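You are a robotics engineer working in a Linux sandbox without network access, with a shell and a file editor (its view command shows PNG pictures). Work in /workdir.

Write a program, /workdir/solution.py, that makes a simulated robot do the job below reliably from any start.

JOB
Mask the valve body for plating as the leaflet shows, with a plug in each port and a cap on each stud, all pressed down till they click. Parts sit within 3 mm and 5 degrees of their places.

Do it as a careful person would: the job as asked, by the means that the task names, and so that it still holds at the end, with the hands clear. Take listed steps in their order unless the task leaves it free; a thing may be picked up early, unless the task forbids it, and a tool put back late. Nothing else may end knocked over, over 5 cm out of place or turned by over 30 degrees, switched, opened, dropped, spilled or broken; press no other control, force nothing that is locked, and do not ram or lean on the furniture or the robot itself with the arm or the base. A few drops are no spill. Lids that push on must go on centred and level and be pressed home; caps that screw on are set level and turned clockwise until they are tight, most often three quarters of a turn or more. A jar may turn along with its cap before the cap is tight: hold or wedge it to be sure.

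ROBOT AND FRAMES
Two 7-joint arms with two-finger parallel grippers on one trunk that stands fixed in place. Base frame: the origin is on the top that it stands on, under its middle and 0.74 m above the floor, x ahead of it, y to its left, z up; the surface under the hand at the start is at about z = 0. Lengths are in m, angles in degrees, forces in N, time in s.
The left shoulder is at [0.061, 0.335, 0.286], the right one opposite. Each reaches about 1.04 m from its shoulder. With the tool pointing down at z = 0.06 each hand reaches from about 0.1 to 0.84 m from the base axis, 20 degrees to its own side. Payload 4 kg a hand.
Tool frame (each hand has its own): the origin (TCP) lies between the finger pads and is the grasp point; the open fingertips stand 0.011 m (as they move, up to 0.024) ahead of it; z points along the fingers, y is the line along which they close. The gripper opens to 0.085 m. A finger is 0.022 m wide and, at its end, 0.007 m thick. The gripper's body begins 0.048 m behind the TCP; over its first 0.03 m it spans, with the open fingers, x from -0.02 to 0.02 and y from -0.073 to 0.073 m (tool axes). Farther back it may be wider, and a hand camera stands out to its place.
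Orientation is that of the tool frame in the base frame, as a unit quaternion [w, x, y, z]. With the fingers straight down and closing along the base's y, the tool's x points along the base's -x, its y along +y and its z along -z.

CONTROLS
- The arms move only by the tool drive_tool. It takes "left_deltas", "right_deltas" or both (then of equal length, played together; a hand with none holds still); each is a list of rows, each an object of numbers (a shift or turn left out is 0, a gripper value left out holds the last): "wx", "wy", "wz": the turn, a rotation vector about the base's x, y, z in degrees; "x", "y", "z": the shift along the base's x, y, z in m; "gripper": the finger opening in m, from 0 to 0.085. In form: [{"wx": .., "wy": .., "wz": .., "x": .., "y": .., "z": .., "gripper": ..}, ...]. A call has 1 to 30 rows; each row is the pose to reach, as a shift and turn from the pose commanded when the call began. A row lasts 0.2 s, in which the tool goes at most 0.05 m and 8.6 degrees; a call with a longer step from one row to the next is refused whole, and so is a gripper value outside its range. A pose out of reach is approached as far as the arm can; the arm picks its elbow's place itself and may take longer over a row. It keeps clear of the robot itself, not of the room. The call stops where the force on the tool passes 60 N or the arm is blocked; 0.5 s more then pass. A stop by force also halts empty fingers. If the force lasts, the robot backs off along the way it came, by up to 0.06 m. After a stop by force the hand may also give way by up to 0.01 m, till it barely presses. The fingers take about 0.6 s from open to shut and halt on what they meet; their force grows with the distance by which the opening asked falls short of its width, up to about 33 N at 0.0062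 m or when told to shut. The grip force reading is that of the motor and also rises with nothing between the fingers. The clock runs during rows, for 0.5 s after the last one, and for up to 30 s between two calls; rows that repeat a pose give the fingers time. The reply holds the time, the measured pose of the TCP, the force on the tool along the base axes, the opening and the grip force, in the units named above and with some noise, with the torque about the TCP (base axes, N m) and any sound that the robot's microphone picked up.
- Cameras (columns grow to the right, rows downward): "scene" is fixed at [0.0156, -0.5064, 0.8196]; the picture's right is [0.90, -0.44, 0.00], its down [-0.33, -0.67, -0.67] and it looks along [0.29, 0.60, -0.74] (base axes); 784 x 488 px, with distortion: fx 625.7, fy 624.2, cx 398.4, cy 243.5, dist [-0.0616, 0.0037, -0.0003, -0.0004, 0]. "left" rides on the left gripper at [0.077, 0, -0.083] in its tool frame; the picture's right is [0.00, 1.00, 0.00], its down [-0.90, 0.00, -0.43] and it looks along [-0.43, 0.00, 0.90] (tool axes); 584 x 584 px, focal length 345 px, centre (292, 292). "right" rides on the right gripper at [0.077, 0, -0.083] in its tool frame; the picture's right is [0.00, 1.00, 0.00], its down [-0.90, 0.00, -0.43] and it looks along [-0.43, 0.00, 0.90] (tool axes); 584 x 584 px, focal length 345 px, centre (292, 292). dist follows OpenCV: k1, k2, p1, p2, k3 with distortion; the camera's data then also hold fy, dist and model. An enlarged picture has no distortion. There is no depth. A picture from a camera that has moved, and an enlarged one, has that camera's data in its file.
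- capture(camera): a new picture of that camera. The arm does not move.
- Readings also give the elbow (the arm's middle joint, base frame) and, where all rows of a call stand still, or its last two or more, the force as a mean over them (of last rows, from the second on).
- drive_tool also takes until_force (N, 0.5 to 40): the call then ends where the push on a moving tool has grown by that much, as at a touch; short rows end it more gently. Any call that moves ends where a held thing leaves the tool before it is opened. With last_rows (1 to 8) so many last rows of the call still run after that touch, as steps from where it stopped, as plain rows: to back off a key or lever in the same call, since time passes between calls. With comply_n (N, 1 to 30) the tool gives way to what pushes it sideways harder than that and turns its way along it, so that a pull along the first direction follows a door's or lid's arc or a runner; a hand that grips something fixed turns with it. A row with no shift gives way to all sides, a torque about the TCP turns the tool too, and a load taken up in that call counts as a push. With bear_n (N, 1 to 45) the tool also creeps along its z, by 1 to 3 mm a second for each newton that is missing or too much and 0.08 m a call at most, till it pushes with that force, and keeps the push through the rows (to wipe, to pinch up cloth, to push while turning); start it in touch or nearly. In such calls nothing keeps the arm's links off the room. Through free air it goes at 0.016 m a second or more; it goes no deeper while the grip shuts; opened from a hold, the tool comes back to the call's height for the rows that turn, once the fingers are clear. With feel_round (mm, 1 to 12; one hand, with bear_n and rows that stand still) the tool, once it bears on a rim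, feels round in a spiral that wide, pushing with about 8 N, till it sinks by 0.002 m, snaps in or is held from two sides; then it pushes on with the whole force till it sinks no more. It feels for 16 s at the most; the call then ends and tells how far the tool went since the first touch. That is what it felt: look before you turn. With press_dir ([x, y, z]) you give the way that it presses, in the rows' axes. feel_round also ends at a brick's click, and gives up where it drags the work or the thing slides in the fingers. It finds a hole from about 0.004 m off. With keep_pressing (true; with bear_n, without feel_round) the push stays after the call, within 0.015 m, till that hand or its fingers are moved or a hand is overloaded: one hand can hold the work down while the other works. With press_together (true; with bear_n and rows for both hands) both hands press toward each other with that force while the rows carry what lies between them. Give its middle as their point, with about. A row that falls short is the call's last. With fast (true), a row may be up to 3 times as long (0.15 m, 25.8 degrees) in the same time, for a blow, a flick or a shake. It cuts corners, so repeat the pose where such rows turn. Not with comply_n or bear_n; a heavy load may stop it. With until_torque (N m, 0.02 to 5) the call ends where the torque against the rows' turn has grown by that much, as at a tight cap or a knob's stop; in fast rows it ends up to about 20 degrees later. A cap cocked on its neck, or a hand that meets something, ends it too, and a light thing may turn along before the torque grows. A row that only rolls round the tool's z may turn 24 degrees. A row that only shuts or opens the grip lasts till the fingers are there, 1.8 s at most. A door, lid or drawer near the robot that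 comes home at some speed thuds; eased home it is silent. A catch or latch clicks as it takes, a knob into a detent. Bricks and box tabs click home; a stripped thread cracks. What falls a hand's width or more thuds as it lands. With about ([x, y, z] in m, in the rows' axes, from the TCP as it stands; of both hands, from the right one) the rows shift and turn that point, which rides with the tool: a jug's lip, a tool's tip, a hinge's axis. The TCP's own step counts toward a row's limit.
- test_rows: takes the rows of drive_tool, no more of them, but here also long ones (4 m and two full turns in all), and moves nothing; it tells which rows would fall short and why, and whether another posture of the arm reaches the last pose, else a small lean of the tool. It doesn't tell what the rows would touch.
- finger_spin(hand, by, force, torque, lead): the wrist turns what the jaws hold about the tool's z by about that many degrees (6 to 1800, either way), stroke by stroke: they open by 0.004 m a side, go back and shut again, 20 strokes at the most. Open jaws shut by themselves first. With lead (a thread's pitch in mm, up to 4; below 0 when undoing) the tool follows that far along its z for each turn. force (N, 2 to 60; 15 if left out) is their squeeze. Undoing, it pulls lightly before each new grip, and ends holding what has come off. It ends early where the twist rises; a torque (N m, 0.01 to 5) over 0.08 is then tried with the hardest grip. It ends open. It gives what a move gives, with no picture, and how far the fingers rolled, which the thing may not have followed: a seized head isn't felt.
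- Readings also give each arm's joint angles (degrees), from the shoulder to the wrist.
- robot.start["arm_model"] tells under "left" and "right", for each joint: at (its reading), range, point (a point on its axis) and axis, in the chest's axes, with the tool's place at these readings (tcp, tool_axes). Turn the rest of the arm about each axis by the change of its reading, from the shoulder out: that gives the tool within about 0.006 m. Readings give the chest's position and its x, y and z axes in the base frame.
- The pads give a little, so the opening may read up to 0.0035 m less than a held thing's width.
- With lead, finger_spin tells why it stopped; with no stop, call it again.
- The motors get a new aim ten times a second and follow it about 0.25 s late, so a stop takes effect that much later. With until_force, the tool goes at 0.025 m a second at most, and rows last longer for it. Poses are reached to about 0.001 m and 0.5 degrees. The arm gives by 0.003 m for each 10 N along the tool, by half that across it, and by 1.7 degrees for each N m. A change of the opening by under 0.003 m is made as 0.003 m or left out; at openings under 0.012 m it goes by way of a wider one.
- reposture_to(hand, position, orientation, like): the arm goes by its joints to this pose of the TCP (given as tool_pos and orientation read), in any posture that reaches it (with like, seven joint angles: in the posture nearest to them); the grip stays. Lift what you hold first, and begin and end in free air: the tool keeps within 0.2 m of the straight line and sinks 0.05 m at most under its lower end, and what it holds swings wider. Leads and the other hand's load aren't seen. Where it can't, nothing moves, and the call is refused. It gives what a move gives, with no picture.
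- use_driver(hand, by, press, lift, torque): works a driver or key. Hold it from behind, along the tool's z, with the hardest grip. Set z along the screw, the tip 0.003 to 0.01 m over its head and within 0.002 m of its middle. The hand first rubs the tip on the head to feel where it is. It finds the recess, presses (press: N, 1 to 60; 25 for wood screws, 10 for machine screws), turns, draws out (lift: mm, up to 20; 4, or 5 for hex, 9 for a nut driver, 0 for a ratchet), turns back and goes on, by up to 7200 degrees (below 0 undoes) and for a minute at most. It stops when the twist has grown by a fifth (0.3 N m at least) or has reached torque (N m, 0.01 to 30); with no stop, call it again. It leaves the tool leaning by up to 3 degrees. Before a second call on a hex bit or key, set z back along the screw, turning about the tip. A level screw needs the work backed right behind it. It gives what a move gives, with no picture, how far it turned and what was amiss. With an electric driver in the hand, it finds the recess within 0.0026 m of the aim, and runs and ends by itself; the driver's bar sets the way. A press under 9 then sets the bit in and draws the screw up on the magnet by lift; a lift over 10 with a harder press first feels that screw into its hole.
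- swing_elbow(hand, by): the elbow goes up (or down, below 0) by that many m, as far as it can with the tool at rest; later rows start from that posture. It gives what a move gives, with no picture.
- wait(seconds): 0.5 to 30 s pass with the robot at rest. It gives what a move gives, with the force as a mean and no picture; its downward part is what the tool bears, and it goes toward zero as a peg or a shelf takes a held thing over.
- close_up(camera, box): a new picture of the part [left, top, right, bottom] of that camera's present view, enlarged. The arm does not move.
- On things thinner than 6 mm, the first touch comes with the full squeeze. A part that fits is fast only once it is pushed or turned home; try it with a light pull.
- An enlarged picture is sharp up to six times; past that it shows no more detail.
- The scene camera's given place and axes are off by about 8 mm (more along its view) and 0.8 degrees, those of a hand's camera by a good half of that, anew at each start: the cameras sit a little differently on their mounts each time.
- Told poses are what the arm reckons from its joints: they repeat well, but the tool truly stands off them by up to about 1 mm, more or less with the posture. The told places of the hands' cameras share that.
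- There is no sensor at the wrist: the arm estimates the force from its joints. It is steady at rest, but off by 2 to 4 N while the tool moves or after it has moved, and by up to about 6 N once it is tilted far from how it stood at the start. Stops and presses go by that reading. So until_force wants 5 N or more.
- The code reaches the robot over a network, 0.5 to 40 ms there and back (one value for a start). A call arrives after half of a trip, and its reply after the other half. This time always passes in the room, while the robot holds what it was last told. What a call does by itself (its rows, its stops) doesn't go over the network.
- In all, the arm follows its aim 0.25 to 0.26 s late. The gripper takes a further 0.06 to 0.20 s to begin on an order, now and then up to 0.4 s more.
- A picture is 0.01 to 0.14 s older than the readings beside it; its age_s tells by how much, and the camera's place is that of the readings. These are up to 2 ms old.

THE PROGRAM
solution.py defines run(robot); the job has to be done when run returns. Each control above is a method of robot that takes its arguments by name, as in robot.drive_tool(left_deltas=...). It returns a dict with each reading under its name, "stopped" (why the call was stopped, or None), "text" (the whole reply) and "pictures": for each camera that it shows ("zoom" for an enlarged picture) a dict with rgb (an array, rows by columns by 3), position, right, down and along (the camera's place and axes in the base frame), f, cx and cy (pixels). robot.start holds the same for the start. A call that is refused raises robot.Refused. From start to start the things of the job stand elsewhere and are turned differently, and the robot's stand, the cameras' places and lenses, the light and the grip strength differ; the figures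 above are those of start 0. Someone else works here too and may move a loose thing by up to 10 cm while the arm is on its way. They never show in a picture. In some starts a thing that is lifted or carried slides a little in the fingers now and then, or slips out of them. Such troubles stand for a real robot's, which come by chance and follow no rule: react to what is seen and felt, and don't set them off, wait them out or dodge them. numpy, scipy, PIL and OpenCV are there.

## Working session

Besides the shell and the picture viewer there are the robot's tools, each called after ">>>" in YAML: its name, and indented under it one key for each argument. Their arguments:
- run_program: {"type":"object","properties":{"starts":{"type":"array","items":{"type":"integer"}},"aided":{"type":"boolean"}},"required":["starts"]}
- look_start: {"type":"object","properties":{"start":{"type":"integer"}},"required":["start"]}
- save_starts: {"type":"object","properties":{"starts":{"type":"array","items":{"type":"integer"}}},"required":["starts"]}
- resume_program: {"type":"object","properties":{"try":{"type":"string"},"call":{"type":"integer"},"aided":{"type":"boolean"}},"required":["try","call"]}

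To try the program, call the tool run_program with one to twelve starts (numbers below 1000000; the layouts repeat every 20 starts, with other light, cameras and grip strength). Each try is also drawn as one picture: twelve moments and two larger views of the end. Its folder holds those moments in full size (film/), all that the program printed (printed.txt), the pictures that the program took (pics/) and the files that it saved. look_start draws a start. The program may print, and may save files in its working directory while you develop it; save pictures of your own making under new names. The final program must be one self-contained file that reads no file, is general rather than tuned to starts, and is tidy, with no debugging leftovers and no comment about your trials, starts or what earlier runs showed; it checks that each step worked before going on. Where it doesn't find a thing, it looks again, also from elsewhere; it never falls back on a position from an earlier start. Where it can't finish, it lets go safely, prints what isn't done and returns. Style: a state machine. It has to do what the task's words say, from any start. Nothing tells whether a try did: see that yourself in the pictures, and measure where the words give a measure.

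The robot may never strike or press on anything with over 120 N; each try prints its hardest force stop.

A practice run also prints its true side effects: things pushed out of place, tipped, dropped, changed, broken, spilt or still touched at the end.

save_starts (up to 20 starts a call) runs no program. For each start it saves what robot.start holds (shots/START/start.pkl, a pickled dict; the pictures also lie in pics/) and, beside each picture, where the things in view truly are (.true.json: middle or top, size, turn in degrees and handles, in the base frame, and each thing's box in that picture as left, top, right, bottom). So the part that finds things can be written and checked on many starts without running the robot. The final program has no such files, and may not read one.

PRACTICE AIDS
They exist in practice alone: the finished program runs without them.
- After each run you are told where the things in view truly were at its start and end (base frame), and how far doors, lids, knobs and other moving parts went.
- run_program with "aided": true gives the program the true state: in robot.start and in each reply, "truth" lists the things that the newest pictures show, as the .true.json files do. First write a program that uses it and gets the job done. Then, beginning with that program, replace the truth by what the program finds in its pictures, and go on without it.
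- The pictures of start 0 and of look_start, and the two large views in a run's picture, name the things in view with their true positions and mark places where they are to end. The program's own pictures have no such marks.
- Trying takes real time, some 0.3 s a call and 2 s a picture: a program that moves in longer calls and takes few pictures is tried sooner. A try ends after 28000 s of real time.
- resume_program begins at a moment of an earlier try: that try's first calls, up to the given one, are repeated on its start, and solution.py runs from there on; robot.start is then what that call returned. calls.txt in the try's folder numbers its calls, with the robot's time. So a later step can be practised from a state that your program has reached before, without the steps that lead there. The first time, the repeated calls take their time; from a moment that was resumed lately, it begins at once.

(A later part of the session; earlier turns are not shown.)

```bash
cd /workdir; cat dev/src/f_job.py
```

```text
# ---------------------------------------------------------------- the job

TRAVEL_HEIGHT, CLEAR_HEIGHT, OVERHEAD, SAFE_TIP_HEIGHT = 0.21, 0.28, 0.4, 78 * MM
# The left camera's places and tilts for a survey; the last ones serve when something is still missing.
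SURVEY_EYES = [((0.36, 0.15, 0.45), 20), ((0.13, 0.19, 0.42), 25), ((0.36, 0.4, 0.45), 12), ((0.03, 0.11, 0.45), 25)]
# Swing from the easy yaw, tilt of the fingers, slant of the line of sight, and distance.
CALIBRATION_EYES = [(-90, 25, 0, 0.2), (-90, 0, 17, 0.2), (0, 0, 17, 0.25), (90, 0, 17, 0.2)]
PRESS_FORCE, TAMP_FORCE = 32, 40
MOST_STEPS, MOST_SETBACKS, MOST_SURVEYS, MOST_PRESSES, MOST_VISITS = 250, 10, 4, 3, 2


class State(Enum):
    START = auto()
    SURVEY = auto()
    CALIBRATE = auto()
    CHOOSE = auto()
    INSPECT = auto()
    PLAN = auto()
    PICK = auto()
    HAND_OVER = auto()
    PUT_DOWN = auto()
    ALIGN = auto()
    PRESS = auto()
    CHECK = auto()
    TAMP = auto()
    RECOVER = auto()
    FINISH = auto()
    END = auto()


@dataclass(eq=False)
class Spot:
    """Where a loose part was seen, and how often a hand has gone there for it."""
    kind: Kind
    place: np.ndarray
    visits: int = 0


@dataclass
class Effort:
    """What the present site has taken so far."""
    setbacks: int = 0
    surveys: int = 0
    put_downs: int = 0
    presses: int = 0
    pressed_home: bool = False


class Job:
    """The state machine. Each state is the method of that name, and returns the next state."""

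    def __init__(self, robot):
        readings = dict(robot.start)
        self.troubles = (Setback, robot.Refused, ValueError)    # the last from a fit that has too little to go on
        self.hands = left, right = [Hand(robot, name, readings) for name in SIDES]
        left.other, right.other = right, left
        self.room, self.effort, self.spots, self.uncalibrated = Room(), Effort(), [], list(self.hands)
        self.hand = left                                # the hand at work
        self.spot = self.part = self.grasp = None       # the part to be picked
        self.views = []                                 # the views of it from above
        self.boards, self.other_parts = [], []          # what lies round it
        self.held = self.held_width = None              # the part in the hand's frame, and its width there
        self.slant = self.seat = None                   # the pressing hand's slant, and its pose that seats the part

    @property
    def site(self):
        return min(set(range(len(SITES))) - self.room.filled)

    @property
    def kind(self):
        return SITES[self.site][0]

    def run(self):
        state, steps = State.START, 0
        while state is not State.END:
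            steps += 1
            if steps > MOST_STEPS or self.effort.setbacks >= MOST_SETBACKS:
                state = State.FINISH
            try:
                state = getattr(self, state.name.lower())()
            except self.troubles as setback:
                print(f"{state.name}: {setback}")
                self.effort.setbacks += 1
                state = State.RECOVER

    # ------------------------------------------------------------ getting about

    def is_free(self, hand, pose):
        return hand.can_reach(pose) and is_clear(pose, hand.width, self.room.solids(), 15 * MM)

    def gets_to(self, hand, goal):
        """Tries to take a hand to a pose in free air, by way of the table's middle if the straight way won't do."""
        if all(self.is_free(hand, pose) for pose in hand.path([goal], 0.06, 40)[:-1]) and hand.travel(goal):
            return True
        hub = Pose(np.array([0.32, 0.16 * hand.side, 0.31]), DOWN)
        if hand.travel(Pose(hub.at, oriented(hand.easy_yaw(hub)))) and hand.travel(goal):
            return True
        hand.barred.append(goal)
        return False

    def bring(self, hand, goal):
        if not self.gets_to(hand, goal):
            raise Setback(f"the {hand.name} hand found no way")

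    def withdraw(self, hand):
        """Draws a hand back along its fingers and up to where it may travel; upright, if the wrist needs that."""
        if hand.pose.at[2] < TRAVEL_HEIGHT + 0.05:
            back = hand.pose.backed(0.07)
            high = back.raised(max(0, TRAVEL_HEIGHT - back.at[2]))
            straightened = Pose(high.at, oriented(yaw_and_lean(high.axes)[0]))
            routes = (ways for ways in ([back, high], [back, straightened]) if hand.way_is_open(*ways))
            hand.go(*next(routes, [straightened]))

    def park(self, hand):
        place = Pose(np.array([0.18, 0.63 * hand.side, 0.34]), DOWN)
        if apart(hand.pose.at, place.at) > 0.02:
            self.bring(hand, Pose(place.at, oriented(hand.easy_yaw(place))))

    def send(self, hand, goal):
        """Makes this the hand at work, with the other one out of its way."""
        self.park(hand.other)
        self.hand = hand
        self.bring(hand, goal)

    def hands_for(self, place):
        """Both hands, first the one on the place's side or, near the middle, the one at work."""
        return sorted(self.hands, key=lambda hand: -hand.side * place[1] - 0.15 * (hand is self.hand))

    # ------------------------------------------------------------ looking

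    def look_down_on(self, place, hands):
        """A wide view from above a place; the valve body is followed in it."""
        for pull, hand, swing in product((0, 0.04, 0.08), hands, (0, 60, -60)):
            eye = np.r_[place[:2], OVERHEAD] + pull * heading(bearing(TABLE_MIDDLE - place))
            pose = looking_from(eye, hand.easy_yaw(Pose(eye, DOWN)) + swing, 12)
            if self.is_free(hand, pose):
                self.send(hand, pose)
                view = hand.look()
                self.room.hide_backdrop(view)
                return view, self.room.spot_valve(view)
        raise Setback("no hand can look down on the place")

    def look_aslant(self, place):
        """An enlarged view of a place from a step aside, where least stands in the line of sight."""
        hand, solids = self.hand, self.room.solids()

        def merit(pose):
            sight = np.linspace(place, pose.outward(CAMERA_MOUNT.at), 40)[3:]
            return min(0.02, *(solid.distance(sight).min() for solid in solids)) - 0.02 * apart(pose.at, TABLE_MIDDLE)

        poses = [pose for pose in map(hand.pose.shifted, 0.1 * circle(8)) if self.is_free(hand, pose)]
        if not poses:
            raise Setback("there is no room for a second look")
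        self.bring(hand, max(poses, key=merit))
        return hand.look(place, 0.05)

    def check_hold(self):
        if not self.hand.holds:
            raise Setback(f"the {self.kind.name} has slipped out")

    def measure_held(self, *lookers):
        """Finds how the part now sits in the fingers; returns the views."""
        hand = self.hand
        self.check_hold()
        expected = self.held.moved(hand.pose).squashed(hand.pose.axes[:, 1], hand.width / self.held_width)
        views = [looker.look(expected.middle, 0.04) for looker in lookers]
        seen = fit_part(expected, views, gripped_like(expected))
        if seen.match < 0.35:
            raise Setback(f"the {self.kind.name} can't be made out in the fingers")
        self.held = seen.moved(hand.pose.inverse())
        return views

    def take_hold(self, hand, part, width):
        """Shuts the fingers on a part and checks that it is between them."""
        hand.grip(0)
        if not (hand.holds and 0.55 * width < hand.width < width + 4 * MM):
            hand.barred.append(hand.pose)
            raise Setback(f"the {hand.name} hand didn't get hold of the {part.kind.name}")
        held = part.moved(hand.pose.inverse())
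        self.hand, self.held, self.held_width = hand, held.shifted(held.middle * [0, -1, 0]), width

    # ------------------------------------------------------------ states

    def start(self):
        for hand in sorted(self.hands, key=lambda each: -each.side * each.pose.at[1]):
            x, y, _ = hand.pose.at
            hand.go(Pose(np.array([min(x, 0.42), y, 0.36]), hand.pose.axes))
            self.park(hand)
        return State.SURVEY

    def survey(self):
        """Looks over the table with both hands for the leaflet, the valve body and the loose parts."""
        room, views = self.room, []
        self.effort.surveys += 1
        if self.effort.surveys > MOST_SURVEYS:
            return State.FINISH
        for hand in (self.hand, self.hand.other):
            for eye, tilt in SURVEY_EYES[:2 if self.effort.surveys == 1 else None]:
                pose = looking_from(np.array(eye) * [1, hand.side, 1], 0, tilt)
                if self.is_free(hand, pose):
                    self.send(hand, pose)
                    hand.grip(FULL_OPENING)
                    views.append(hand.look())
        room.leaflet = find_leaflet(views) or room.leaflet
        room.rectifier = find_rectifier(views) or room.rectifier
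        for view in views:
            room.hide_backdrop(view)
        if room.leaflet is None or not (any(room.spot_valve(view) for view in views) or room.valve):
            return State.SURVEY
        self.spots = []
        for view, kind in product(views, KINDS):
            for place in room.spots(view, kind):
                if all(spot.kind is not kind or apart(spot.place, place) > 0.022 for spot in self.spots):
                    self.spots.append(Spot(kind, place))
        return State.CHOOSE

    def calibrate(self):
        """Calibrates a hand's camera from several views of the open ports."""
        hand, sightings = self.hand if self.hand in self.uncalibrated else self.hand.other, []
        hand.camera.offset = Camera().offset
        for swing, tilt, slant, distance in CALIBRATION_EYES:
            target = self.room.valve.at
            yaw = hand.easy_yaw(Pose(target, DOWN)) + hand.side * swing
            sight = turn(yaw * UP) @ turn([0, -slant, 0]) @ UP
            poses = (looking_from(target + sight * (distance + more), yaw, tilt) for more in (0, 0.04, 0.08, 0.12))
            pose = next((pose for pose in poses if self.is_free(hand, pose)), None)
            if pose is not None:
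                self.send(hand, pose)
                view = hand.look(target, 0.087)
                if self.room.spot_valve(view):
                    sightings.append((view, self.room.valve))
                else:
                    self.look_down_on(target, [hand])
        if len(sightings) < 2:
            self.room.valve = None
            raise Setback(f"the {hand.name} hand can't see the valve body from near by")
        valve, error = calibrate_camera(hand.camera, sightings)
        if not error < 0.45 * MM:
            raise Setback("the views of the valve body don't agree")
        self.room.valve = valve
        self.uncalibrated.remove(hand)
        return State.CHOOSE

    def choose(self):
        """Chooses a part for the next site; those near the valve body go first, to make room."""
        if self.room.valve is None or self.room.leaflet is None:
            return State.SURVEY
        if self.uncalibrated:
            return State.CALIBRATE
        if len(self.room.filled) == len(SITES):
            return State.FINISH
        spots = [spot for spot in self.spots if spot.kind is self.kind and spot.visits < MOST_VISITS]
        if not spots:
            return State.SURVEY
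        self.spot = min(spots, key=lambda spot: (spot.visits, apart(spot.place, self.room.valve.at)))
        self.spot.visits += 1
        return State.INSPECT

    def inspect(self):
        """Finds the chosen part's exact pose, and what lies round it."""
        spot = self.spot
        for _ in range(3):
            wide, _ = self.look_down_on(spot.place, self.hands_for(spot.place))
            places = [place for place in self.room.spots(wide, spot.kind) if apart(place, spot.place) < 0.14]
            if not places:
                self.spots.remove(spot)
                return State.CHOOSE
            before, spot.place = spot.place, min(places, key=lambda place: apart(place, spot.place))
            if apart(before, spot.place) < 0.03:
                break
        self.views = [self.hand.look(spot.place, 0.05)]
        self.part = find_part(spot.kind, self.views[0], self.look_aslant(spot.place), spot.place)
        if self.part.match < 0.58:
            return State.CHOOSE
        self.boards, self.other_parts = self.room.boards(wide, self.part), self.room.other_parts(wide, self.part)
        return State.PLAN

    def plan(self):
        """Plans the grasp; where nothing else will do, the fingers may nudge other loose parts."""
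        hands = self.hands_for(self.part.middle)
        self.grasp = best_grasp(self.part, hands, self.room, self.site, self.boards + self.other_parts)
        if self.grasp is None and self.spot.visits > 1:
            self.grasp = best_grasp(self.part, hands, self.room, self.site, self.boards)
        return State.CHOOSE if self.grasp is None else State.PICK

    def pick(self):
        """Takes the part, after a last look from just above it."""
        hand, tool, part = self.grasp.hand, self.grasp.tool, self.part
        self.send(hand, tool.backed(APPROACH))
        if not hand.way_is_open(tool):
            hand.barred.append(tool)
            return State.PLAN
        hand.go(tool.backed(max(0.04, SAFE_TIP_HEIGHT - part.lowest)), width=self.grasp.opening)
        self.views.append(hand.look(part.middle, 0.04))
        seen = fit_part(part, self.views[-1:], as_high_as(part))
        if seen.match < 0.25 or apart(seen.middle, part.middle) > 4 * MM or angle_between(seen.axis, part.axis) > 8:
            raise Setback(f"the {part.kind.name} isn't where it was")
        if part.kind is CAP and not faces_right_way(part, self.views):
            hand.go(tool.backed(APPROACH))
            self.part = part.turned_round()
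            return State.PLAN
        tool = tool.shifted(seen.middle - part.middle)
        hand.close_in(tool)
        self.take_hold(hand, seen, self.grasp.width)
        self.spots.remove(self.spot)
        self.effort.surveys = 0
        hand.feel_toward(tool.backed(0.03), force=15)
        hand.go(tool.backed(APPROACH))
        self.check_hold()
        if seat_pose(hand, self.room, self.site, self.held) is not None:
            return State.ALIGN
        pressers, self.slant = find_pressers(self.hands, self.room, self.site)
        if hand.other in pressers and take_pose(hand, self.held, hand.width, self.slant) is not None:
            return State.HAND_OVER
        return State.PUT_DOWN

    def hand_over(self):
        """The other hand takes the part from behind, with both cameras on it."""
        giver, taker, kind = self.hand, self.hand.other, self.kind

        def taking():
            pose = take_pose(giver, self.held, giver.width, self.slant)
            if pose is None:
                raise Setback(f"the {kind.name} sits too badly in the fingers to be handed over")
            return giver.pose @ pose

        self.bring(giver, offer_pose(giver.side).backed(0.06))
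        giver.go(offer_pose(giver.side))
        self.bring(taker, taking().backed(0.14))
        taker.go(taking().backed(0.045), width=kind.back_width + 2 * TAKE_GAP)
        _, from_behind = self.measure_held(giver, taker)
        if kind is CAP and shows_bore(self.held.moved(giver.pose), from_behind):
            raise Setback("the cap is held by its closed end")
        taker.close_in(taking())
        opening = self.held_width + 2 * TAKE_GAP
        self.take_hold(taker, self.held.moved(giver.pose), kind.back_width)
        giver.grip(opening)
        giver.go(giver.pose.backed(0.04))
        self.measure_held(giver, taker)
        self.withdraw(giver)
        self.park(giver)
        self.effort.presses = 0
        return State.ALIGN

    def put_down(self):
        """Lays the part on a free piece of table, from where it can be taken the right way."""
        hand = self.hand
        self.effort.put_downs += 1
        view, _ = self.look_down_on(TABLE_MIDDLE, [hand])
        part = self.held.moved(hand.pose)
        pose = resting_pose(hand, self.held, view,
                            self.room.solids() + self.room.boards(view, part) + self.room.other_parts(view, part))
        if pose is None:
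            raise Setback("there is no room to put the part down")
        self.bring(hand, pose.raised(APPROACH))
        hand.go(pose.raised(SAFE_TIP_HEIGHT))
        self.check_hold()
        hand.feel_toward(pose, force=8)
        hand.grip(self.held_width + 2 * TAKE_GAP)
        self.spots.append(Spot(self.held.kind, hand.pose.outward(self.held.middle)))
        self.held = None
        self.withdraw(hand)
        return State.CHOOSE if self.effort.put_downs < MOST_SETBACKS else State.FINISH

    def align(self):
        """Hovers over the site, and measures the valve body and the part from there."""
        hand, room = self.hand, self.room
        hover = SAFE_TIP_HEIGHT - VALVE_TOP + self.kind.sunk

        def seating(like=None):
            pose = seat_pose(hand, room, self.site, self.held, like)
            if pose is None:
                raise Setback(f"the {hand.name} hand can't set the {self.kind.name} in")
            return pose

        self.seat = seating()
        for _ in range(3):
            planned = self.seat
            if not self.gets_to(hand, planned.raised(0.14)):
                return State.ALIGN
            hand.go(planned.raised(hover))
            if room.measure_valve(hand.look(room.valve.at, 0.075), room.filled):
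                self.measure_held(hand)
                self.seat = seating(planned)
                if self.seat.is_near(planned, 12 * MM, 12):
                    return State.PRESS
                self.withdraw(hand)
            else:
                self.withdraw(hand)
                if not any(self.look_down_on(place, [hand])[1] for place in (room.valve.at, TABLE_MIDDLE)):
                    break
                self.seat = seating()
        raise Setback("the valve body can't be made out")

    def press(self):
        """Sets the part in, feeling for the way if it meets a rim, and presses till it clicks."""
        hand, kind, seat = self.hand, self.kind, self.seat

        def on_rim():
            return hand.pose.at[2] - seat.at[2] > 0.6 * kind.stroke

        self.effort.presses += 1
        hand.heard_click = False
        hand.feel_toward(seat.raised(kind.stroke + 6 * MM))
        touched = hand.feel_toward(seat.raised(-6 * MM), step=1.5 * MM, force=8)
        if touched and on_rim():
            hand.bear_down(PRESS_FORCE, feel_round=4)
        if not touched or on_rim():
            if self.effort.presses >= MOST_PRESSES:
                raise Setback(f"the {kind.name} doesn't go in")
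            self.withdraw(hand)
            return State.ALIGN
        hand.bear_down(PRESS_FORCE)
        self.effort.pressed_home = hand.heard_click
        hand.grip(kind.back_width + 2 * RELEASE_GAP)
        self.held = None
        self.withdraw(hand)
        return State.CHECK

    def check(self):
        """Looks whether the part is in its site, and whether the earlier ones still are."""
        room, site = self.room, self.site
        view = self.hand.look(room.valve.at, 0.09)
        if not room.measure_valve(view, room.filled | {site}):
            self.look_down_on(room.valve.at, self.hands_for(room.valve.at))
            view = self.hand.look(room.valve.at, 0.09)
            room.measure_valve(view, room.filled | {site})
        shares = {each: covered(view, room.valve, each) for each in room.filled | {site}}
        missing = {each for each, share in shares.items() if share is not None and share < 0.3}
        if not self.effort.pressed_home:
            if stands_in_site(view, room.valve, site):
                return State.TAMP
            missing.add(site)
        room.filled = set(shares) - missing
        if missing:
            self.spots = []
            raise Setback("a part isn't in its site")
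        self.effort = Effort()
        for hand in self.hands:
            hand.barred.clear()
        return State.CHOOSE

    def tamp(self):
        """Presses a part that stands in its site, but hasn't clicked, with the shut fingertips."""
        on_top = Part(self.kind, Pose((tip_ahead(0) + self.kind.length) * UP, DOWN))
        for hand in (self.hand, self.hand.other):
            pose = seat_pose(hand, self.room, self.site, on_top)
            if pose is not None:
                self.send(hand, pose.raised(0.12))
                hand.heard_click = False
                hand.go(pose.raised(0.03), width=0)
                hand.feel_toward(pose.raised(-4 * MM), step=2 * MM, force=8)
                hand.bear_down(TAMP_FORCE)
                self.effort.pressed_home = hand.heard_click or abs(hand.pose.at[2] - pose.at[2]) < 2.5 * MM
                self.withdraw(hand)
                if self.effort.pressed_home:
                    return State.CHECK
        raise Setback(f"the {self.kind.name} doesn't click")

    def recover(self):
        """Gets both hands into free air, and goes on from what is then in them."""
        hand, lost = self.hand, self.held is not None and not self.hand.holds
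        if lost:
            self.held, self.spots, self.effort.pressed_home = None, [], False
        over_site = lost and apart(hand.pose.at, seated_part(self.room.valve, self.site).middle) < 0.03
        for each in (hand.other, hand):
            if each.holds and (each is not hand or self.held is None):
                each.grip(min(each.width + 2 * TAKE_GAP, FULL_OPENING))
            self.withdraw(each)
        if self.held is not None:
            return State.PUT_DOWN
        return State.CHECK if over_site else State.CHOOSE

    def finish(self):
        """Sets down what is still held, takes both hands clear and tells what isn't done."""
        for hand in (self.hand.other, self.hand):
            try:
                if hand.holds:
                    hand.feel_toward(hand.pose.raised(-hand.pose.at[2]), force=8)
                    hand.grip(min(hand.width + 2 * TAKE_GAP, FULL_OPENING))
                self.withdraw(hand)
                hand.go(hand.pose.raised(max(0, CLEAR_HEIGHT - hand.pose.at[2])))
            except self.troubles as setback:
                print(f"FINISH: {setback}")
        undone = [kind.name for site, (kind, _) in enumerate(SITES) if site not in self.room.filled]
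        print(f"Not done: {', '.join(undone)}." if undone else "The valve body is masked.")
        return State.END


def run(robot):
    Job(robot).run()
```

```bash
cd /workdir; cat dev/src/e_plan.py; cat dev/src/a_base.py
```

```text
# ---------------------------------------------------------------- planning

APPROACH = 0.18
FLOOR_GAP, GOOD_BITE, FULL_BITE = 2.5 * MM, 3 * MM, 10 * MM
TAKE_GAP, RELEASE_GAP = 7 * MM, 4.5 * MM
# The gap between each open finger and the part, and what a narrow one adds to a grasp's cost.
GAPS = [(6 * MM, 0), (3.5 * MM, 1), (2 * MM, 2.5)]
# How far the hand may lean about its closing line, raising the camera, and what that adds to the cost.
PITCHES = [(0, 0), (12, 1.2), (-12, 1.2), (24, 2.4), (-24, 2.4), (36, 13), (-36, 13), (48, 18)]
# How far the pressing hand may slant about its closing line, where no hand reaches a site upright.
SLANTS = (0, 12)
DETOUR_COST, LEAST_KEPT_MARGIN = 8, 0.25


def offer_pose(side):
    """Where a hand holds a part out to the other: from its own side, with the part's front end down."""
    lean = turn([0, 15, 0]) @ turn([25 * side, 0, 0])
    return Pose(np.array([0.3, 0.06 * side, 0.18]), lean @ frame([0, -side, 0], -UP))


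def grip_from_behind(kind, slant, spare=0.0):
    """A part as the pressing hand holds it, in that hand's frame."""
    fingertips = Pose(tip_ahead(kind.back_width) * UP, turn([0, slant, 0]))
    corner = PAD_HALF_WIDTH * abs(np.sin(np.radians(slant)))
    return Part(kind, fingertips @ Pose((kind.back_grip + corner + spare) * UP, DOWN))


def lies_along(axis):
    """Whether a part with this axis in the tool frame points away from the hand, as it must to be pressed in."""
    return -axis[2] > np.cos(np.radians(15))


def lies_across(axis):
    """Whether a part with this axis in the tool frame has its back end clear of the fingers and the camera."""
    return -axis[0] > np.cos(np.radians(30))


def take_pose(giver, held, width, slant, most_spare=6):
    """Where the other hand can take a held part from behind, in the giver's frame, or None.

    Its fingers may end up to most_spare mm short of their usual place, to keep off the giver's.
    """
    if not lies_across(held.axis):
        return None
    kind, solids = held.kind, HAND_SOLIDS + finger_solids(width, -1) + finger_solids(width, 1)
    for spare in np.arange(most_spare + 1) * MM:
        front = Pose(held.pose.at, frame(held.axis, [0, -giver.side, 0]))
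        pose = front @ grip_from_behind(kind, slant, spare).pose.inverse()
        if all(is_clear(pose, kind.back_width + 2 * gap, solids, 0.5 * MM) for gap in (0, TAKE_GAP)):
            return pose if giver.other.is_in_range(offer_pose(giver.side) @ pose) else None
    return None


def seat_pose(hand, room, site, held, like=None):
    """The tool pose that seats a held part, or None.

    It is turned like the given one, else toward the ports, but swings away from that to keep its margins.
    """
    if angle_between(held.axis, -UP) > 20:
        return None
    front, solids = seated_part(room.valve, site).pose.at, room.solids()
    ports = room.valve.outward(np.mean([place for _, place in SITES[:4]], axis=0))
    facing = bearing(ports - front if like is None else like.axes[:, 0])
    opening, least_cost, best = held.kind.back_width + 2 * RELEASE_GAP, np.inf, None
    for swing in sorted(range(-180, 180, 4), key=abs):
        pose = (Pose(front, frame(UP, heading(facing + swing)))
                @ Pose(held.pose.at, frame(held.axis, [1, 0, 0])).inverse())
        if abs(swing) < least_cost and hand.can_reach(pose, pose.raised(0.14)):
            kept = min(kept_margin(pose.raised(height), opening, solids) for height in (0, 0.025, 0.05))
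            cost = abs(swing) + 400 * max(0, 1 - kept)
            if kept > LEAST_KEPT_MARGIN and cost < least_cost:
                least_cost, best = cost, pose
    return best


def find_pressers(hands, room, site):
    """The hands that can seat a site's part, at the least slant at which any can; and that slant."""
    for slant in SLANTS:
        held = grip_from_behind(SITES[site][0], slant)
        pressers = [hand for hand in hands if seat_pose(hand, room, site, held) is not None]
        if pressers:
            return pressers, slant
    return [], 0


@dataclass
class Grasp:
    """width is that of the part between the pads, opening that of the fingers on their way to it."""
    tool: Pose
    width: float
    opening: float
    cost: float
    hand: Hand = None


@dataclass
class Pinch:
    """A place between the pads and the line they close along; they must reach least_bite past it."""
    middle: np.ndarray
    line: np.ndarray
    width: float
    least_bite: float
    cost: float


def pinches(part):
    """The ways to pinch a part: across it, or end to end. Askew is a last resort, as that turns it."""
    if part.stands:
        lines = [heading(angle) for angle in range(0, 180, 15)]
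    else:
        lines = [unit(np.cross(UP, part.axis))]
        for twist in range(-60, 61, 15):
            line = heading(bearing(part.axis) + twist)
            yield Pinch(part.middle, line, np.ptp(np.vstack(part.pieces) @ line), 0, 2 + abs(twist) / 4)
    for (rank, (along, width)), line in product(enumerate(part.kind.waists), lines):
        yield Pinch(part.pose.outward(along * UP), line, width, GOOD_BITE, rank)


def grasps(part):
    """Grasps from above, upright or leaning, that reach well past the part's axis but not the floor."""
    floor = part.lowest + FLOOR_GAP
    for pinch, facing, (pitch, pitch_cost), roll in product(pinches(part), (1, -1), PITCHES, (0, 12, -12)):
        axes = frame(-UP, facing * np.cross(pinch.line, UP)) @ turn([roll, pitch, 0])
        for offset, (gap, gap_cost) in product(np.array([0, 4, -4, 7, -7]) * MM, GAPS):
            opening = pinch.width + 2 * gap
            droop = np.abs(axes[2, :2]) @ [PAD_HALF_WIDTH, opening / 2 + PAD_THICKNESS] + offset * axes[2, 0]
            deepest = min(FULL_BITE, (pinch.middle[2] - floor - droop) / -axes[2, 2])
            cost = pinch.cost + gap_cost + pitch_cost + abs(roll) / 10 + (offset / (5 * MM)) ** 2
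            for rank, bite in enumerate(np.arange(deepest, pinch.least_bite, -3 * MM)):
                tool = Pose(pinch.middle - axes @ [offset, 0, tip_ahead(pinch.width) - bite], axes)
                yield Grasp(tool, pinch.width, opening, cost + 3 * rank + 3 * max(0, GOOD_BITE - bite) / MM)


def best_grasp(part, hands, room, site, obstacles):
    """The roomiest plain grasp, or None. One after which the part must be put down again costs more."""
    def least_cost(grasp):
        axis = part.axis @ grasp.tool.axes
        return grasp.cost + DETOUR_COST * (not lies_along(axis) and not lies_across(axis))

    pressers, slant = find_pressers(hands, room, site)
    solids, best = sorted(room.solids() + obstacles, key=lambda solid: solid.distance(part.middle)), None
    for grasp in sorted(grasps(part), key=least_cost):
        tool = grasp.tool
        if best is not None and least_cost(grasp) >= best.cost:
            break
        if not (all(is_clear(tool.backed(distance), grasp.opening, solids) for distance in (0, 0.02, 0.05, 0.1))
                and is_clear(tool, grasp.width + 5 * MM, part.solids) and is_clear(tool, grasp.width, solids)):
            continue
        held = part.moved(tool.inverse())
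        tightness = sum(not is_clear(tool, grasp.opening, solids, spare * MM) for spare in (0.5, 1.5, 2.5))
        for rank, hand in enumerate(hands):
            if hand.can_reach(tool, tool.backed(APPROACH)):
                direct = (hand in pressers and lies_along(held.axis)
                          or hand.other in pressers and take_pose(hand, held, grasp.width, slant, 3) is not None)
                cost = grasp.cost + tightness + 0.5 * rank + DETOUR_COST * (not direct)
                if best is None or cost < best.cost:
                    best = replace(grasp, cost=cost, hand=hand)
    return best


def resting_pose(hand, held, view, solids):
    """The tool pose that lays a held part on the roomiest piece of table in view, or None."""
    places = [TABLE_MIDDLE + [x, y, 10 * MM]
              for x, y in product(np.arange(-0.15, 0.13, 0.015), np.arange(-0.24, 0.25, 0.015))]
    places = np.array([place for place in places if view.shows(place + 0.04 * circle(8)).all()]).reshape(-1, 3)
    room_round = np.min([solid.distance(places) for solid in solids], axis=0)
    merits = np.minimum(room_round, 0.06) - 0.05 * np.linalg.norm(places - TABLE_MIDDLE, axis=1)
    tilt = 45 if abs(held.axis[2]) > 0.7 else 0
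    lowest_points = np.vstack(held.pieces + [gripper_points(round(hand.width / MM))[0]])
    for place, swing in product(places[np.argsort(-merits)[:np.sum(merits > 0.02)]], (45, -45, 90, -90, 0, 135, -135)):
        axes = turn((hand.easy_yaw(Pose(place, DOWN)) + swing) * UP) @ oriented(0, [0, -tilt, 0])
        pose = Pose(np.r_[(place - axes @ held.middle)[:2], 1.5 * MM - (lowest_points @ axes[2]).min()], axes)
        if abs(pose.backed(0.2).at[1]) < 0.25 and hand.can_reach(pose, pose.raised(APPROACH)) and all(
                is_clear(pose.raised(height), hand.width + 2 * TAKE_GAP, solids, 5 * MM) for height in (0, 0.05, 0.1)):
            return pose
    return None
"""Masks the valve body: large plugs, small plugs, then caps, as the leaflet lists them.

The parts lie on their sides. One hand picks a part up by its front end and offers it to the
other, which takes it from behind, along its axis, and presses it straight down till it clicks.
Both hand cameras are first calibrated on the valve body's ports. Lengths are in m, angles in
degrees, forces in N.
"""
from dataclasses import dataclass, replace
from enum import Enum, auto
from functools import lru_cache
from itertools import product

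import cv2
import numpy as np
from scipy.ndimage import gaussian_filter1d, map_coordinates
from scipy.optimize import least_squares
from scipy.spatial import cKDTree
from scipy.spatial.transform import Rotation

MM = 0.001
UP = np.array([0.0, 0.0, 1.0])
DOWN = np.diag([-1.0, 1.0, -1.0])


# ---------------------------------------------------------------- geometry

def unit(vector):
    vector = np.asarray(vector, float)
    return vector / np.linalg.norm(vector)


def turn(rotation_vector):
    return Rotation.from_rotvec(rotation_vector, degrees=True).as_matrix()


def frame(z, x):
    """Axes with this z, and x as near to the given one as may be."""
    z = unit(z)
    x = unit(np.asarray(x, float) - z * np.dot(x, z))
    return np.c_[x, np.cross(z, x), z]


def frame_round(z):
    return frame(z, np.eye(3)[np.argmin(np.abs(z))])


def heading(angle):
    return np.array([np.cos(np.radians(angle)), np.sin(np.radians(angle)), 0.0])


def bearing(vector):
    return np.degrees(np.arctan2(vector[1], vector[0]))


def angle_between(a, b):
    return np.degrees(np.arccos(np.clip(unit(a) @ unit(b), -1, 1)))


def nearest_turn(angle, to):
    return to + (angle - to + 180) % 360 - 180


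def apart(a, b):
    """The distance between two points as seen from above."""
    return np.linalg.norm(a[:2] - b[:2])


def circle(count):
    angles = np.linspace(0, 2 * np.pi, count, endpoint=False)
    return np.c_[np.cos(angles), np.sin(angles), np.zeros(count)]


def soften(errors, scale):
    """Residuals whose squares add up to a Cauchy loss, so that outliers hardly count."""
    return np.sign(errors) * np.sqrt(np.log1p((errors / scale) ** 2))


@dataclass
class Pose:
    at: np.ndarray
    axes: np.ndarray

    def outward(self, points):
        return self.at + np.asarray(points) @ self.axes.T

    def inward(self, points):
        return (np.asarray(points) - self.at) @ self.axes

    def __matmul__(self, other):
        return Pose(self.outward(other.at), self.axes @ other.axes)

    def inverse(self):
        return Pose(-self.at @ self.axes, self.axes.T)

    def shifted(self, shift):
        return Pose(self.at + shift, self.axes)

    def backed(self, distance):
        return self.shifted(-distance * self.axes[:, 2])

    def raised(self, height):
        return self.shifted(height * UP)

    def is_near(self, other, distance, angle):
        return (np.linalg.norm(self.at - other.at) < distance
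                and np.trace(self.axes.T @ other.axes) > 1 + 2 * np.cos(np.radians(angle)))


def flat_pose(x, y, yaw, z=0.0):
    return Pose(np.array([x, y, z]), turn(yaw * UP))


@dataclass
class Solid:
    """A box with three half sizes, or a cylinder along z with its radius and half length."""
    pose: Pose
    half: np.ndarray

    def distance(self, points):
        local = np.abs(self.pose.inward(points))
        if len(self.half) == 2:
            local = np.stack([np.hypot(local[..., 0], local[..., 1]), local[..., 2]], axis=-1)
        excess = local - self.half
        return np.linalg.norm(np.maximum(excess, 0), axis=-1) + np.minimum(excess.max(axis=-1), 0)

    def surface(self, spacing):
        if len(self.half) == 2:
            rings = product(np.linspace(-1, 1, int(2 * self.half[1] / spacing) + 2), circle(16))
            return self.pose.outward([self.half[1] * along * UP + self.half[0] * out for along, out in rings])
        grid = np.array(list(product(*[np.linspace(-1, 1, int(2 * half / spacing) + 2) for half in self.half])))
        return self.pose.outward(grid[np.abs(grid).max(axis=1) == 1] * self.half)

    def moved(self, by):
        return Solid(by @ self.pose, self.half)


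def box(one_corner, other_corner):
    corners = np.array([one_corner, other_corner], float)
    return Solid(Pose(corners.mean(axis=0), np.eye(3)), np.ptp(corners, axis=0) / 2)


def rod(start, end, radius):
    start, end = np.asarray(start, float), np.asarray(end, float)
    return Solid(Pose((start + end) / 2, frame_round(end - start)), np.array([radius, np.linalg.norm(end - start) / 2]))


# ---------------------------------------------------------------- the gripper

PAD_HALF_WIDTH, PAD_THICKNESS, FULL_OPENING = 11 * MM, 7.5 * MM, 85 * MM


def tip_ahead(width):
    """How far the fingertips stand ahead of the TCP at this opening."""
    return np.sqrt(0.0575 ** 2 - (width / 2 - 0.0057) ** 2) - 0.033


def finger_solids(width, side):
    """The pad, its carrier and the links of one finger, in the tool frame."""
    root = np.array([0, side * width / 2, tip_ahead(width)])
    return [box(root + np.array([-x, side * inner, -front]) * MM, root + np.array([x, side * outer, -back]) * MM)
            for x, inner, outer, front, back in [(11, 0, 7.5, 0, 37.5), (7.5, 7.5, 14, 6, 37.5),
                                                 (14, 4, 22, 34, 44), (19.5, 6, 31, 44, 64)]]


# The knuckles, the boxes on either side of the palm (one holds the camera) and the wrist.
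HAND_SOLIDS = [box((-0.02, -0.07, -0.048), (0.02, 0.07, -0.1)), box((-0.06, -0.02, -0.083), (0, 0.02, -0.135)),
               box((0, -0.025, -0.068), (0.1, 0.025, -0.12)), box((0, -0.045, -0.12), (0.08, 0.045, -0.17)),
               rod((0, 0, -0.075), (0, 0, -0.15), 0.04), rod((0, 0, -0.15), (0, 0, -0.36), 0.048)]


@lru_cache(maxsize=None)
def gripper_points(millimetres):
    """Points on the gripper at this opening, and the margin that each of them should keep."""
    groups = [(solid.surface(15 * MM), 10 * MM) for solid in HAND_SOLIDS]
    for side in (-1, 1):
        solids = finger_solids(millimetres * MM, side)
        groups += [(solid.surface(4 * MM), 1.5 * MM) for solid in solids[:2]]
        groups += [(solid.surface(7 * MM), 3 * MM) for solid in solids[2:]]
    return (np.vstack([points for points, _ in groups]),
            np.concatenate([np.full(len(points), margin) for points, margin in groups]))


def kept_margin(tool, width, solids):
    """The least share of its margin that a point of the gripper keeps from the solids."""
    points, margins = gripper_points(round(width / MM))
    points = tool.outward(points)
    return min((solid.distance(points) / margins).min() for solid in solids)


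def is_clear(tool, width, solids, spare=0.0):
    """Whether the gripper keeps its margins from the solids, with so much to spare."""
    points, margins = gripper_points(round(width / MM))
    points = tool.outward(points)
    return all((solid.distance(points) - margins).min() > spare for solid in solids)


# ---------------------------------------------------------------- the things of the job

class Kind:
    """A turned part. Its z axis runs from the front end, which goes in first, to the back.

    All is given in mm from the front end. pieces: its convex stretches, as (place, radius);
    waists: where it may be pinched, the best first; rest: the height of the front end and the
    slope of the axis when it lies on its side; back_grip: where the pressing fingers end; sunk: how
    far it ends under the valve's top; stroke: how far it goes in.
    """

    def __init__(self, name, colour, pieces, waists, rest, back_grip, sunk, stroke):
        self.name, self.colour = name, colour
        self.profile = [np.array(piece) * MM for piece in pieces]
        self.pieces = [np.vstack([radius * circle(32) + along * UP for along, radius in piece])
                       for piece in self.profile]
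        self.length, self.radius = np.vstack(self.profile).max(axis=0)
        self.back_width = 2 * self.profile[-1][:, 1].max()
        self.waists = [(along * MM, 2 * np.interp(along * MM, *np.vstack(self.profile).T)) for along in waists]
        self.rest_height, self.rest_slope = rest[0] * MM, rest[1]
        self.back_grip, self.sunk, self.stroke = back_grip * MM, sunk * MM, stroke * MM


HANDLE = [(17, 5.85), (40, 5.85), (41, 5.0)]
LARGE_PLUG = Kind("large plug", "red", [[(0, 6.1), (7, 7.7), (14, 7.7)], [(14, 11.5), (17, 11.5)], HANDLE],
                  waists=(15.5, 33, 7), rest=(15.1, -13.3), back_grip=23, sunk=14, stroke=14)
SMALL_PLUG = Kind("small plug", "blue", [[(0, 3.6), (7, 5.2), (14, 5.2)], [(14, 9.0), (17, 9.0)], HANDLE],
                  waists=(15.5, 33, 7), rest=(11.2, -7.5), back_grip=23, sunk=14, stroke=14)
CAP = Kind("cap", "yellow", [[(0, 8.5), (26, 8.5), (27.4, 7.9), (28, 6.5)]],
           waists=(2, 14, 24), rest=(8.5, 0), back_grip=15, sunk=0, stroke=22)
KINDS = (LARGE_PLUG, SMALL_PLUG, CAP)

VALVE_HALF = np.array([75, 42]) * MM
VALVE_TOP, STUD_RADIUS = 42 * MM, 5 * MM
PORT_RADIUS = {LARGE_PLUG: 8 * MM, SMALL_PLUG: 5.5 * MM}
PORT_CHAMFER = 1 * MM
SITES = [(kind, np.array([x, y, 0]) * MM) for kind, x, y in [
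    (LARGE_PLUG, 18, 21), (LARGE_PLUG, -18, -21), (SMALL_PLUG, -54, 21), (SMALL_PLUG, 18, -21),
    (CAP, -54, -21), (CAP, 54, 21), (CAP, 54, -21)]]


@dataclass
class Part:
    """match tells how well it fitted the pictures; squash is what a grip leaves of its width along y."""
    kind: Kind
    pose: Pose
    match: float = 0.0
    squash: float = 1.0

    @property
    def axis(self):
        return self.pose.axes[:, 2]

    @property
    def middle(self):
        return self.pose.outward(self.kind.length / 2 * UP)

    @property
    def slope(self):
        return np.degrees(np.arcsin(np.clip(self.axis[2], -1, 1)))

    @property
    def stands(self):
        return abs(self.slope) > 75

    @property
    def pieces(self):
        return [self.pose.outward(piece * [1, self.squash, 1]) for piece in self.kind.pieces]

    @property
    def lowest(self):
        return np.vstack(self.pieces)[:, 2].min()

    @property
    def solids(self):
        return [rod(piece[0, 0] * UP, piece[-1, 0] * UP, piece[:, 1].max()).moved(self.pose)
                for piece in self.kind.profile]

    def moved(self, by):
        return replace(self, pose=by @ self.pose)

    def shifted(self, shift):
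        return replace(self, pose=self.pose.shifted(shift))

    def turned_round(self):
        return replace(self, pose=Pose(self.pose.outward(self.kind.length * UP), self.pose.axes @ DOWN))

    def squashed(self, direction, squash):
        axes = frame(self.axis, np.cross(direction, self.axis))
        return replace(self, pose=Pose(self.pose.at, axes), squash=min(squash, 1.0))


def lying_part(kind, middle, direction, floor):
    slope = np.radians(kind.rest_slope)
    axis = heading(direction) * np.cos(slope) + UP * np.sin(slope)
    front = np.r_[(middle - axis * kind.length / 2)[:2], floor + kind.rest_height]
    return Part(kind, Pose(front, frame_round(axis)))


def standing_part(kind, middle, floor):
    return Part(kind, Pose(np.r_[middle[:2], floor], np.eye(3)))


def seated_part(valve, site):
    kind, place = SITES[site]
    return Part(kind, Pose(valve.outward(place) - kind.sunk * UP, np.eye(3)))
```

```bash
cd /workdir; cut -c1-170 runs/021_start137/calls.txt | sed -n '1,8p;395,480p'; ls runs/021_start137/pics | tail -80 | tr '\n' ' '
```

```text
1 1.0 s drive_tool
2 9.2 s reposture_to
3 10.7 s drive_tool
4 14.4 s reposture_to
5 17.2 s reposture_to
6 20.1 s reposture_to
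7 23.1 s reposture_to
8 26.2 s reposture_to
395 719.6 s reposture_to
396 721.9 s reposture_to
397 723.1 s drive_tool
398 725.0 s reposture_to
399 727.3 s reposture_to
400 729.2 s reposture_to
401 730.5 s drive_tool
402 730.5 s close_up
403 730.6 s close_up
404 732.0 s drive_tool
405 733.9 s drive_tool
406 735.2 s drive_tool
407 736.4 s drive_tool
408 737.5 s drive_tool
409 737.5 s close_up
410 737.6 s close_up
411 737.6 s test_rows
412 739.0 s drive_tool
413 741.7 s reposture_to
414 743.9 s reposture_to
415 748.3 s reposture_to
416 751.6 s reposture_to
417 752.9 s drive_tool
418 752.9 s close_up
419 753.1 s close_up
420 754.3 s drive_tool
421 759.5 s drive_tool
422 761.7 s drive_tool
423 763.2 s drive_tool
424 763.3 s test_rows
425 764.8 s drive_tool
426 764.8 s close_up
427 768.8 s reposture_to
428 773.0 s reposture_to
429 773.0 s capture
430 775.0 s reposture_to
431 775.0 s capture
432 775.6 s close_up
433 777.2 s reposture_to
434 777.2 s close_up
435 780.0 s reposture_to
436 784.0 s reposture_to
437 786.0 s reposture_to
438 788.3 s reposture_to
439 791.8 s reposture_to
440 793.9 s reposture_to
441 793.9 s test_rows
442 795.2 s drive_tool
443 795.2 s close_up
444 798.1 s drive_tool
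445 800.0 s drive_tool
446 800.9 s drive_tool
447 802.1 s drive_tool
448 802.1 s test_rows
449 803.8 s drive_tool
450 809.1 s reposture_to
451 809.1 s capture
452 811.8 s reposture_to
453 815.5 s reposture_to
454 817.4 s reposture_to
455 820.3 s reposture_to
456 823.3 s reposture_to
457 825.1 s reposture_to
458 825.1 s capture
459 825.7 s close_up
460 827.1 s reposture_to
461 827.2 s close_up
462 833.7 s reposture_to
463 833.7 s test_rows
464 835.1 s drive_tool
465 835.1 s close_up
466 835.1 s test_rows
467 836.5 s drive_tool
468 837.8 s reposture_to
469 837.9 s capture
470 839.6 s reposture_to
471 839.6 s capture
472 840.2 s close_up
473 841.8 s reposture_to
474 841.8 s close_up
475 848.2 s reposture_to
476 848.2 s test_rows
477 849.6 s drive_tool
478 849.6 s close_up
479 852.5 s drive_tool
480 853.4 s drive_tool
571_left.json 571_left.png 572_zoom.json 572_zoom.png 574_zoom.json 574_zoom.png 578_zoom.json 578_zoom.png 586_left.json 586_left.png 594_left.json 594_left.png 595_zoom.json 595_zoom.png 597_zoom.json 597_zoom.png 601_zoom.json 601_zoom.png 609_left.json 609_left.png 617_left.json 617_left.png 618_zoom.json 618_zoom.png 620_zoom.json 620_zoom.png 624_zoom.json 624_zoom.png 631_left.json 631_left.png 640_left.json 640_left.png 641_zoom.json 641_zoom.png 643_zoom.json 643_zoom.png 647_zoom.json 647_zoom.png 654_left.json 654_left.png 662_left.json 662_left.png 663_zoom.json 663_zoom.png 666_zoom.json 666_zoom.png 670_zoom.json 670_zoom.png 677_left.json 677_left.png 685_left.json 685_left.png 686_zoom.json 686_zoom.png 688_zoom.json 688_zoom.png 693_zoom.json 693_zoom.png 700_left.json 700_left.png 708_left.json 708_left.png 709_zoom.json 709_zoom.png 711_zoom.json 711_zoom.png 715_zoom.json 715_zoom.png 722_left.json 722_left.png 731_left.json 731_left.png 732_zoom.json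 732_zoom.png 734_zoom.json 734_zoom.png 738_zoom.json 738_zoom.png 746_left.json 746_left.png 
```

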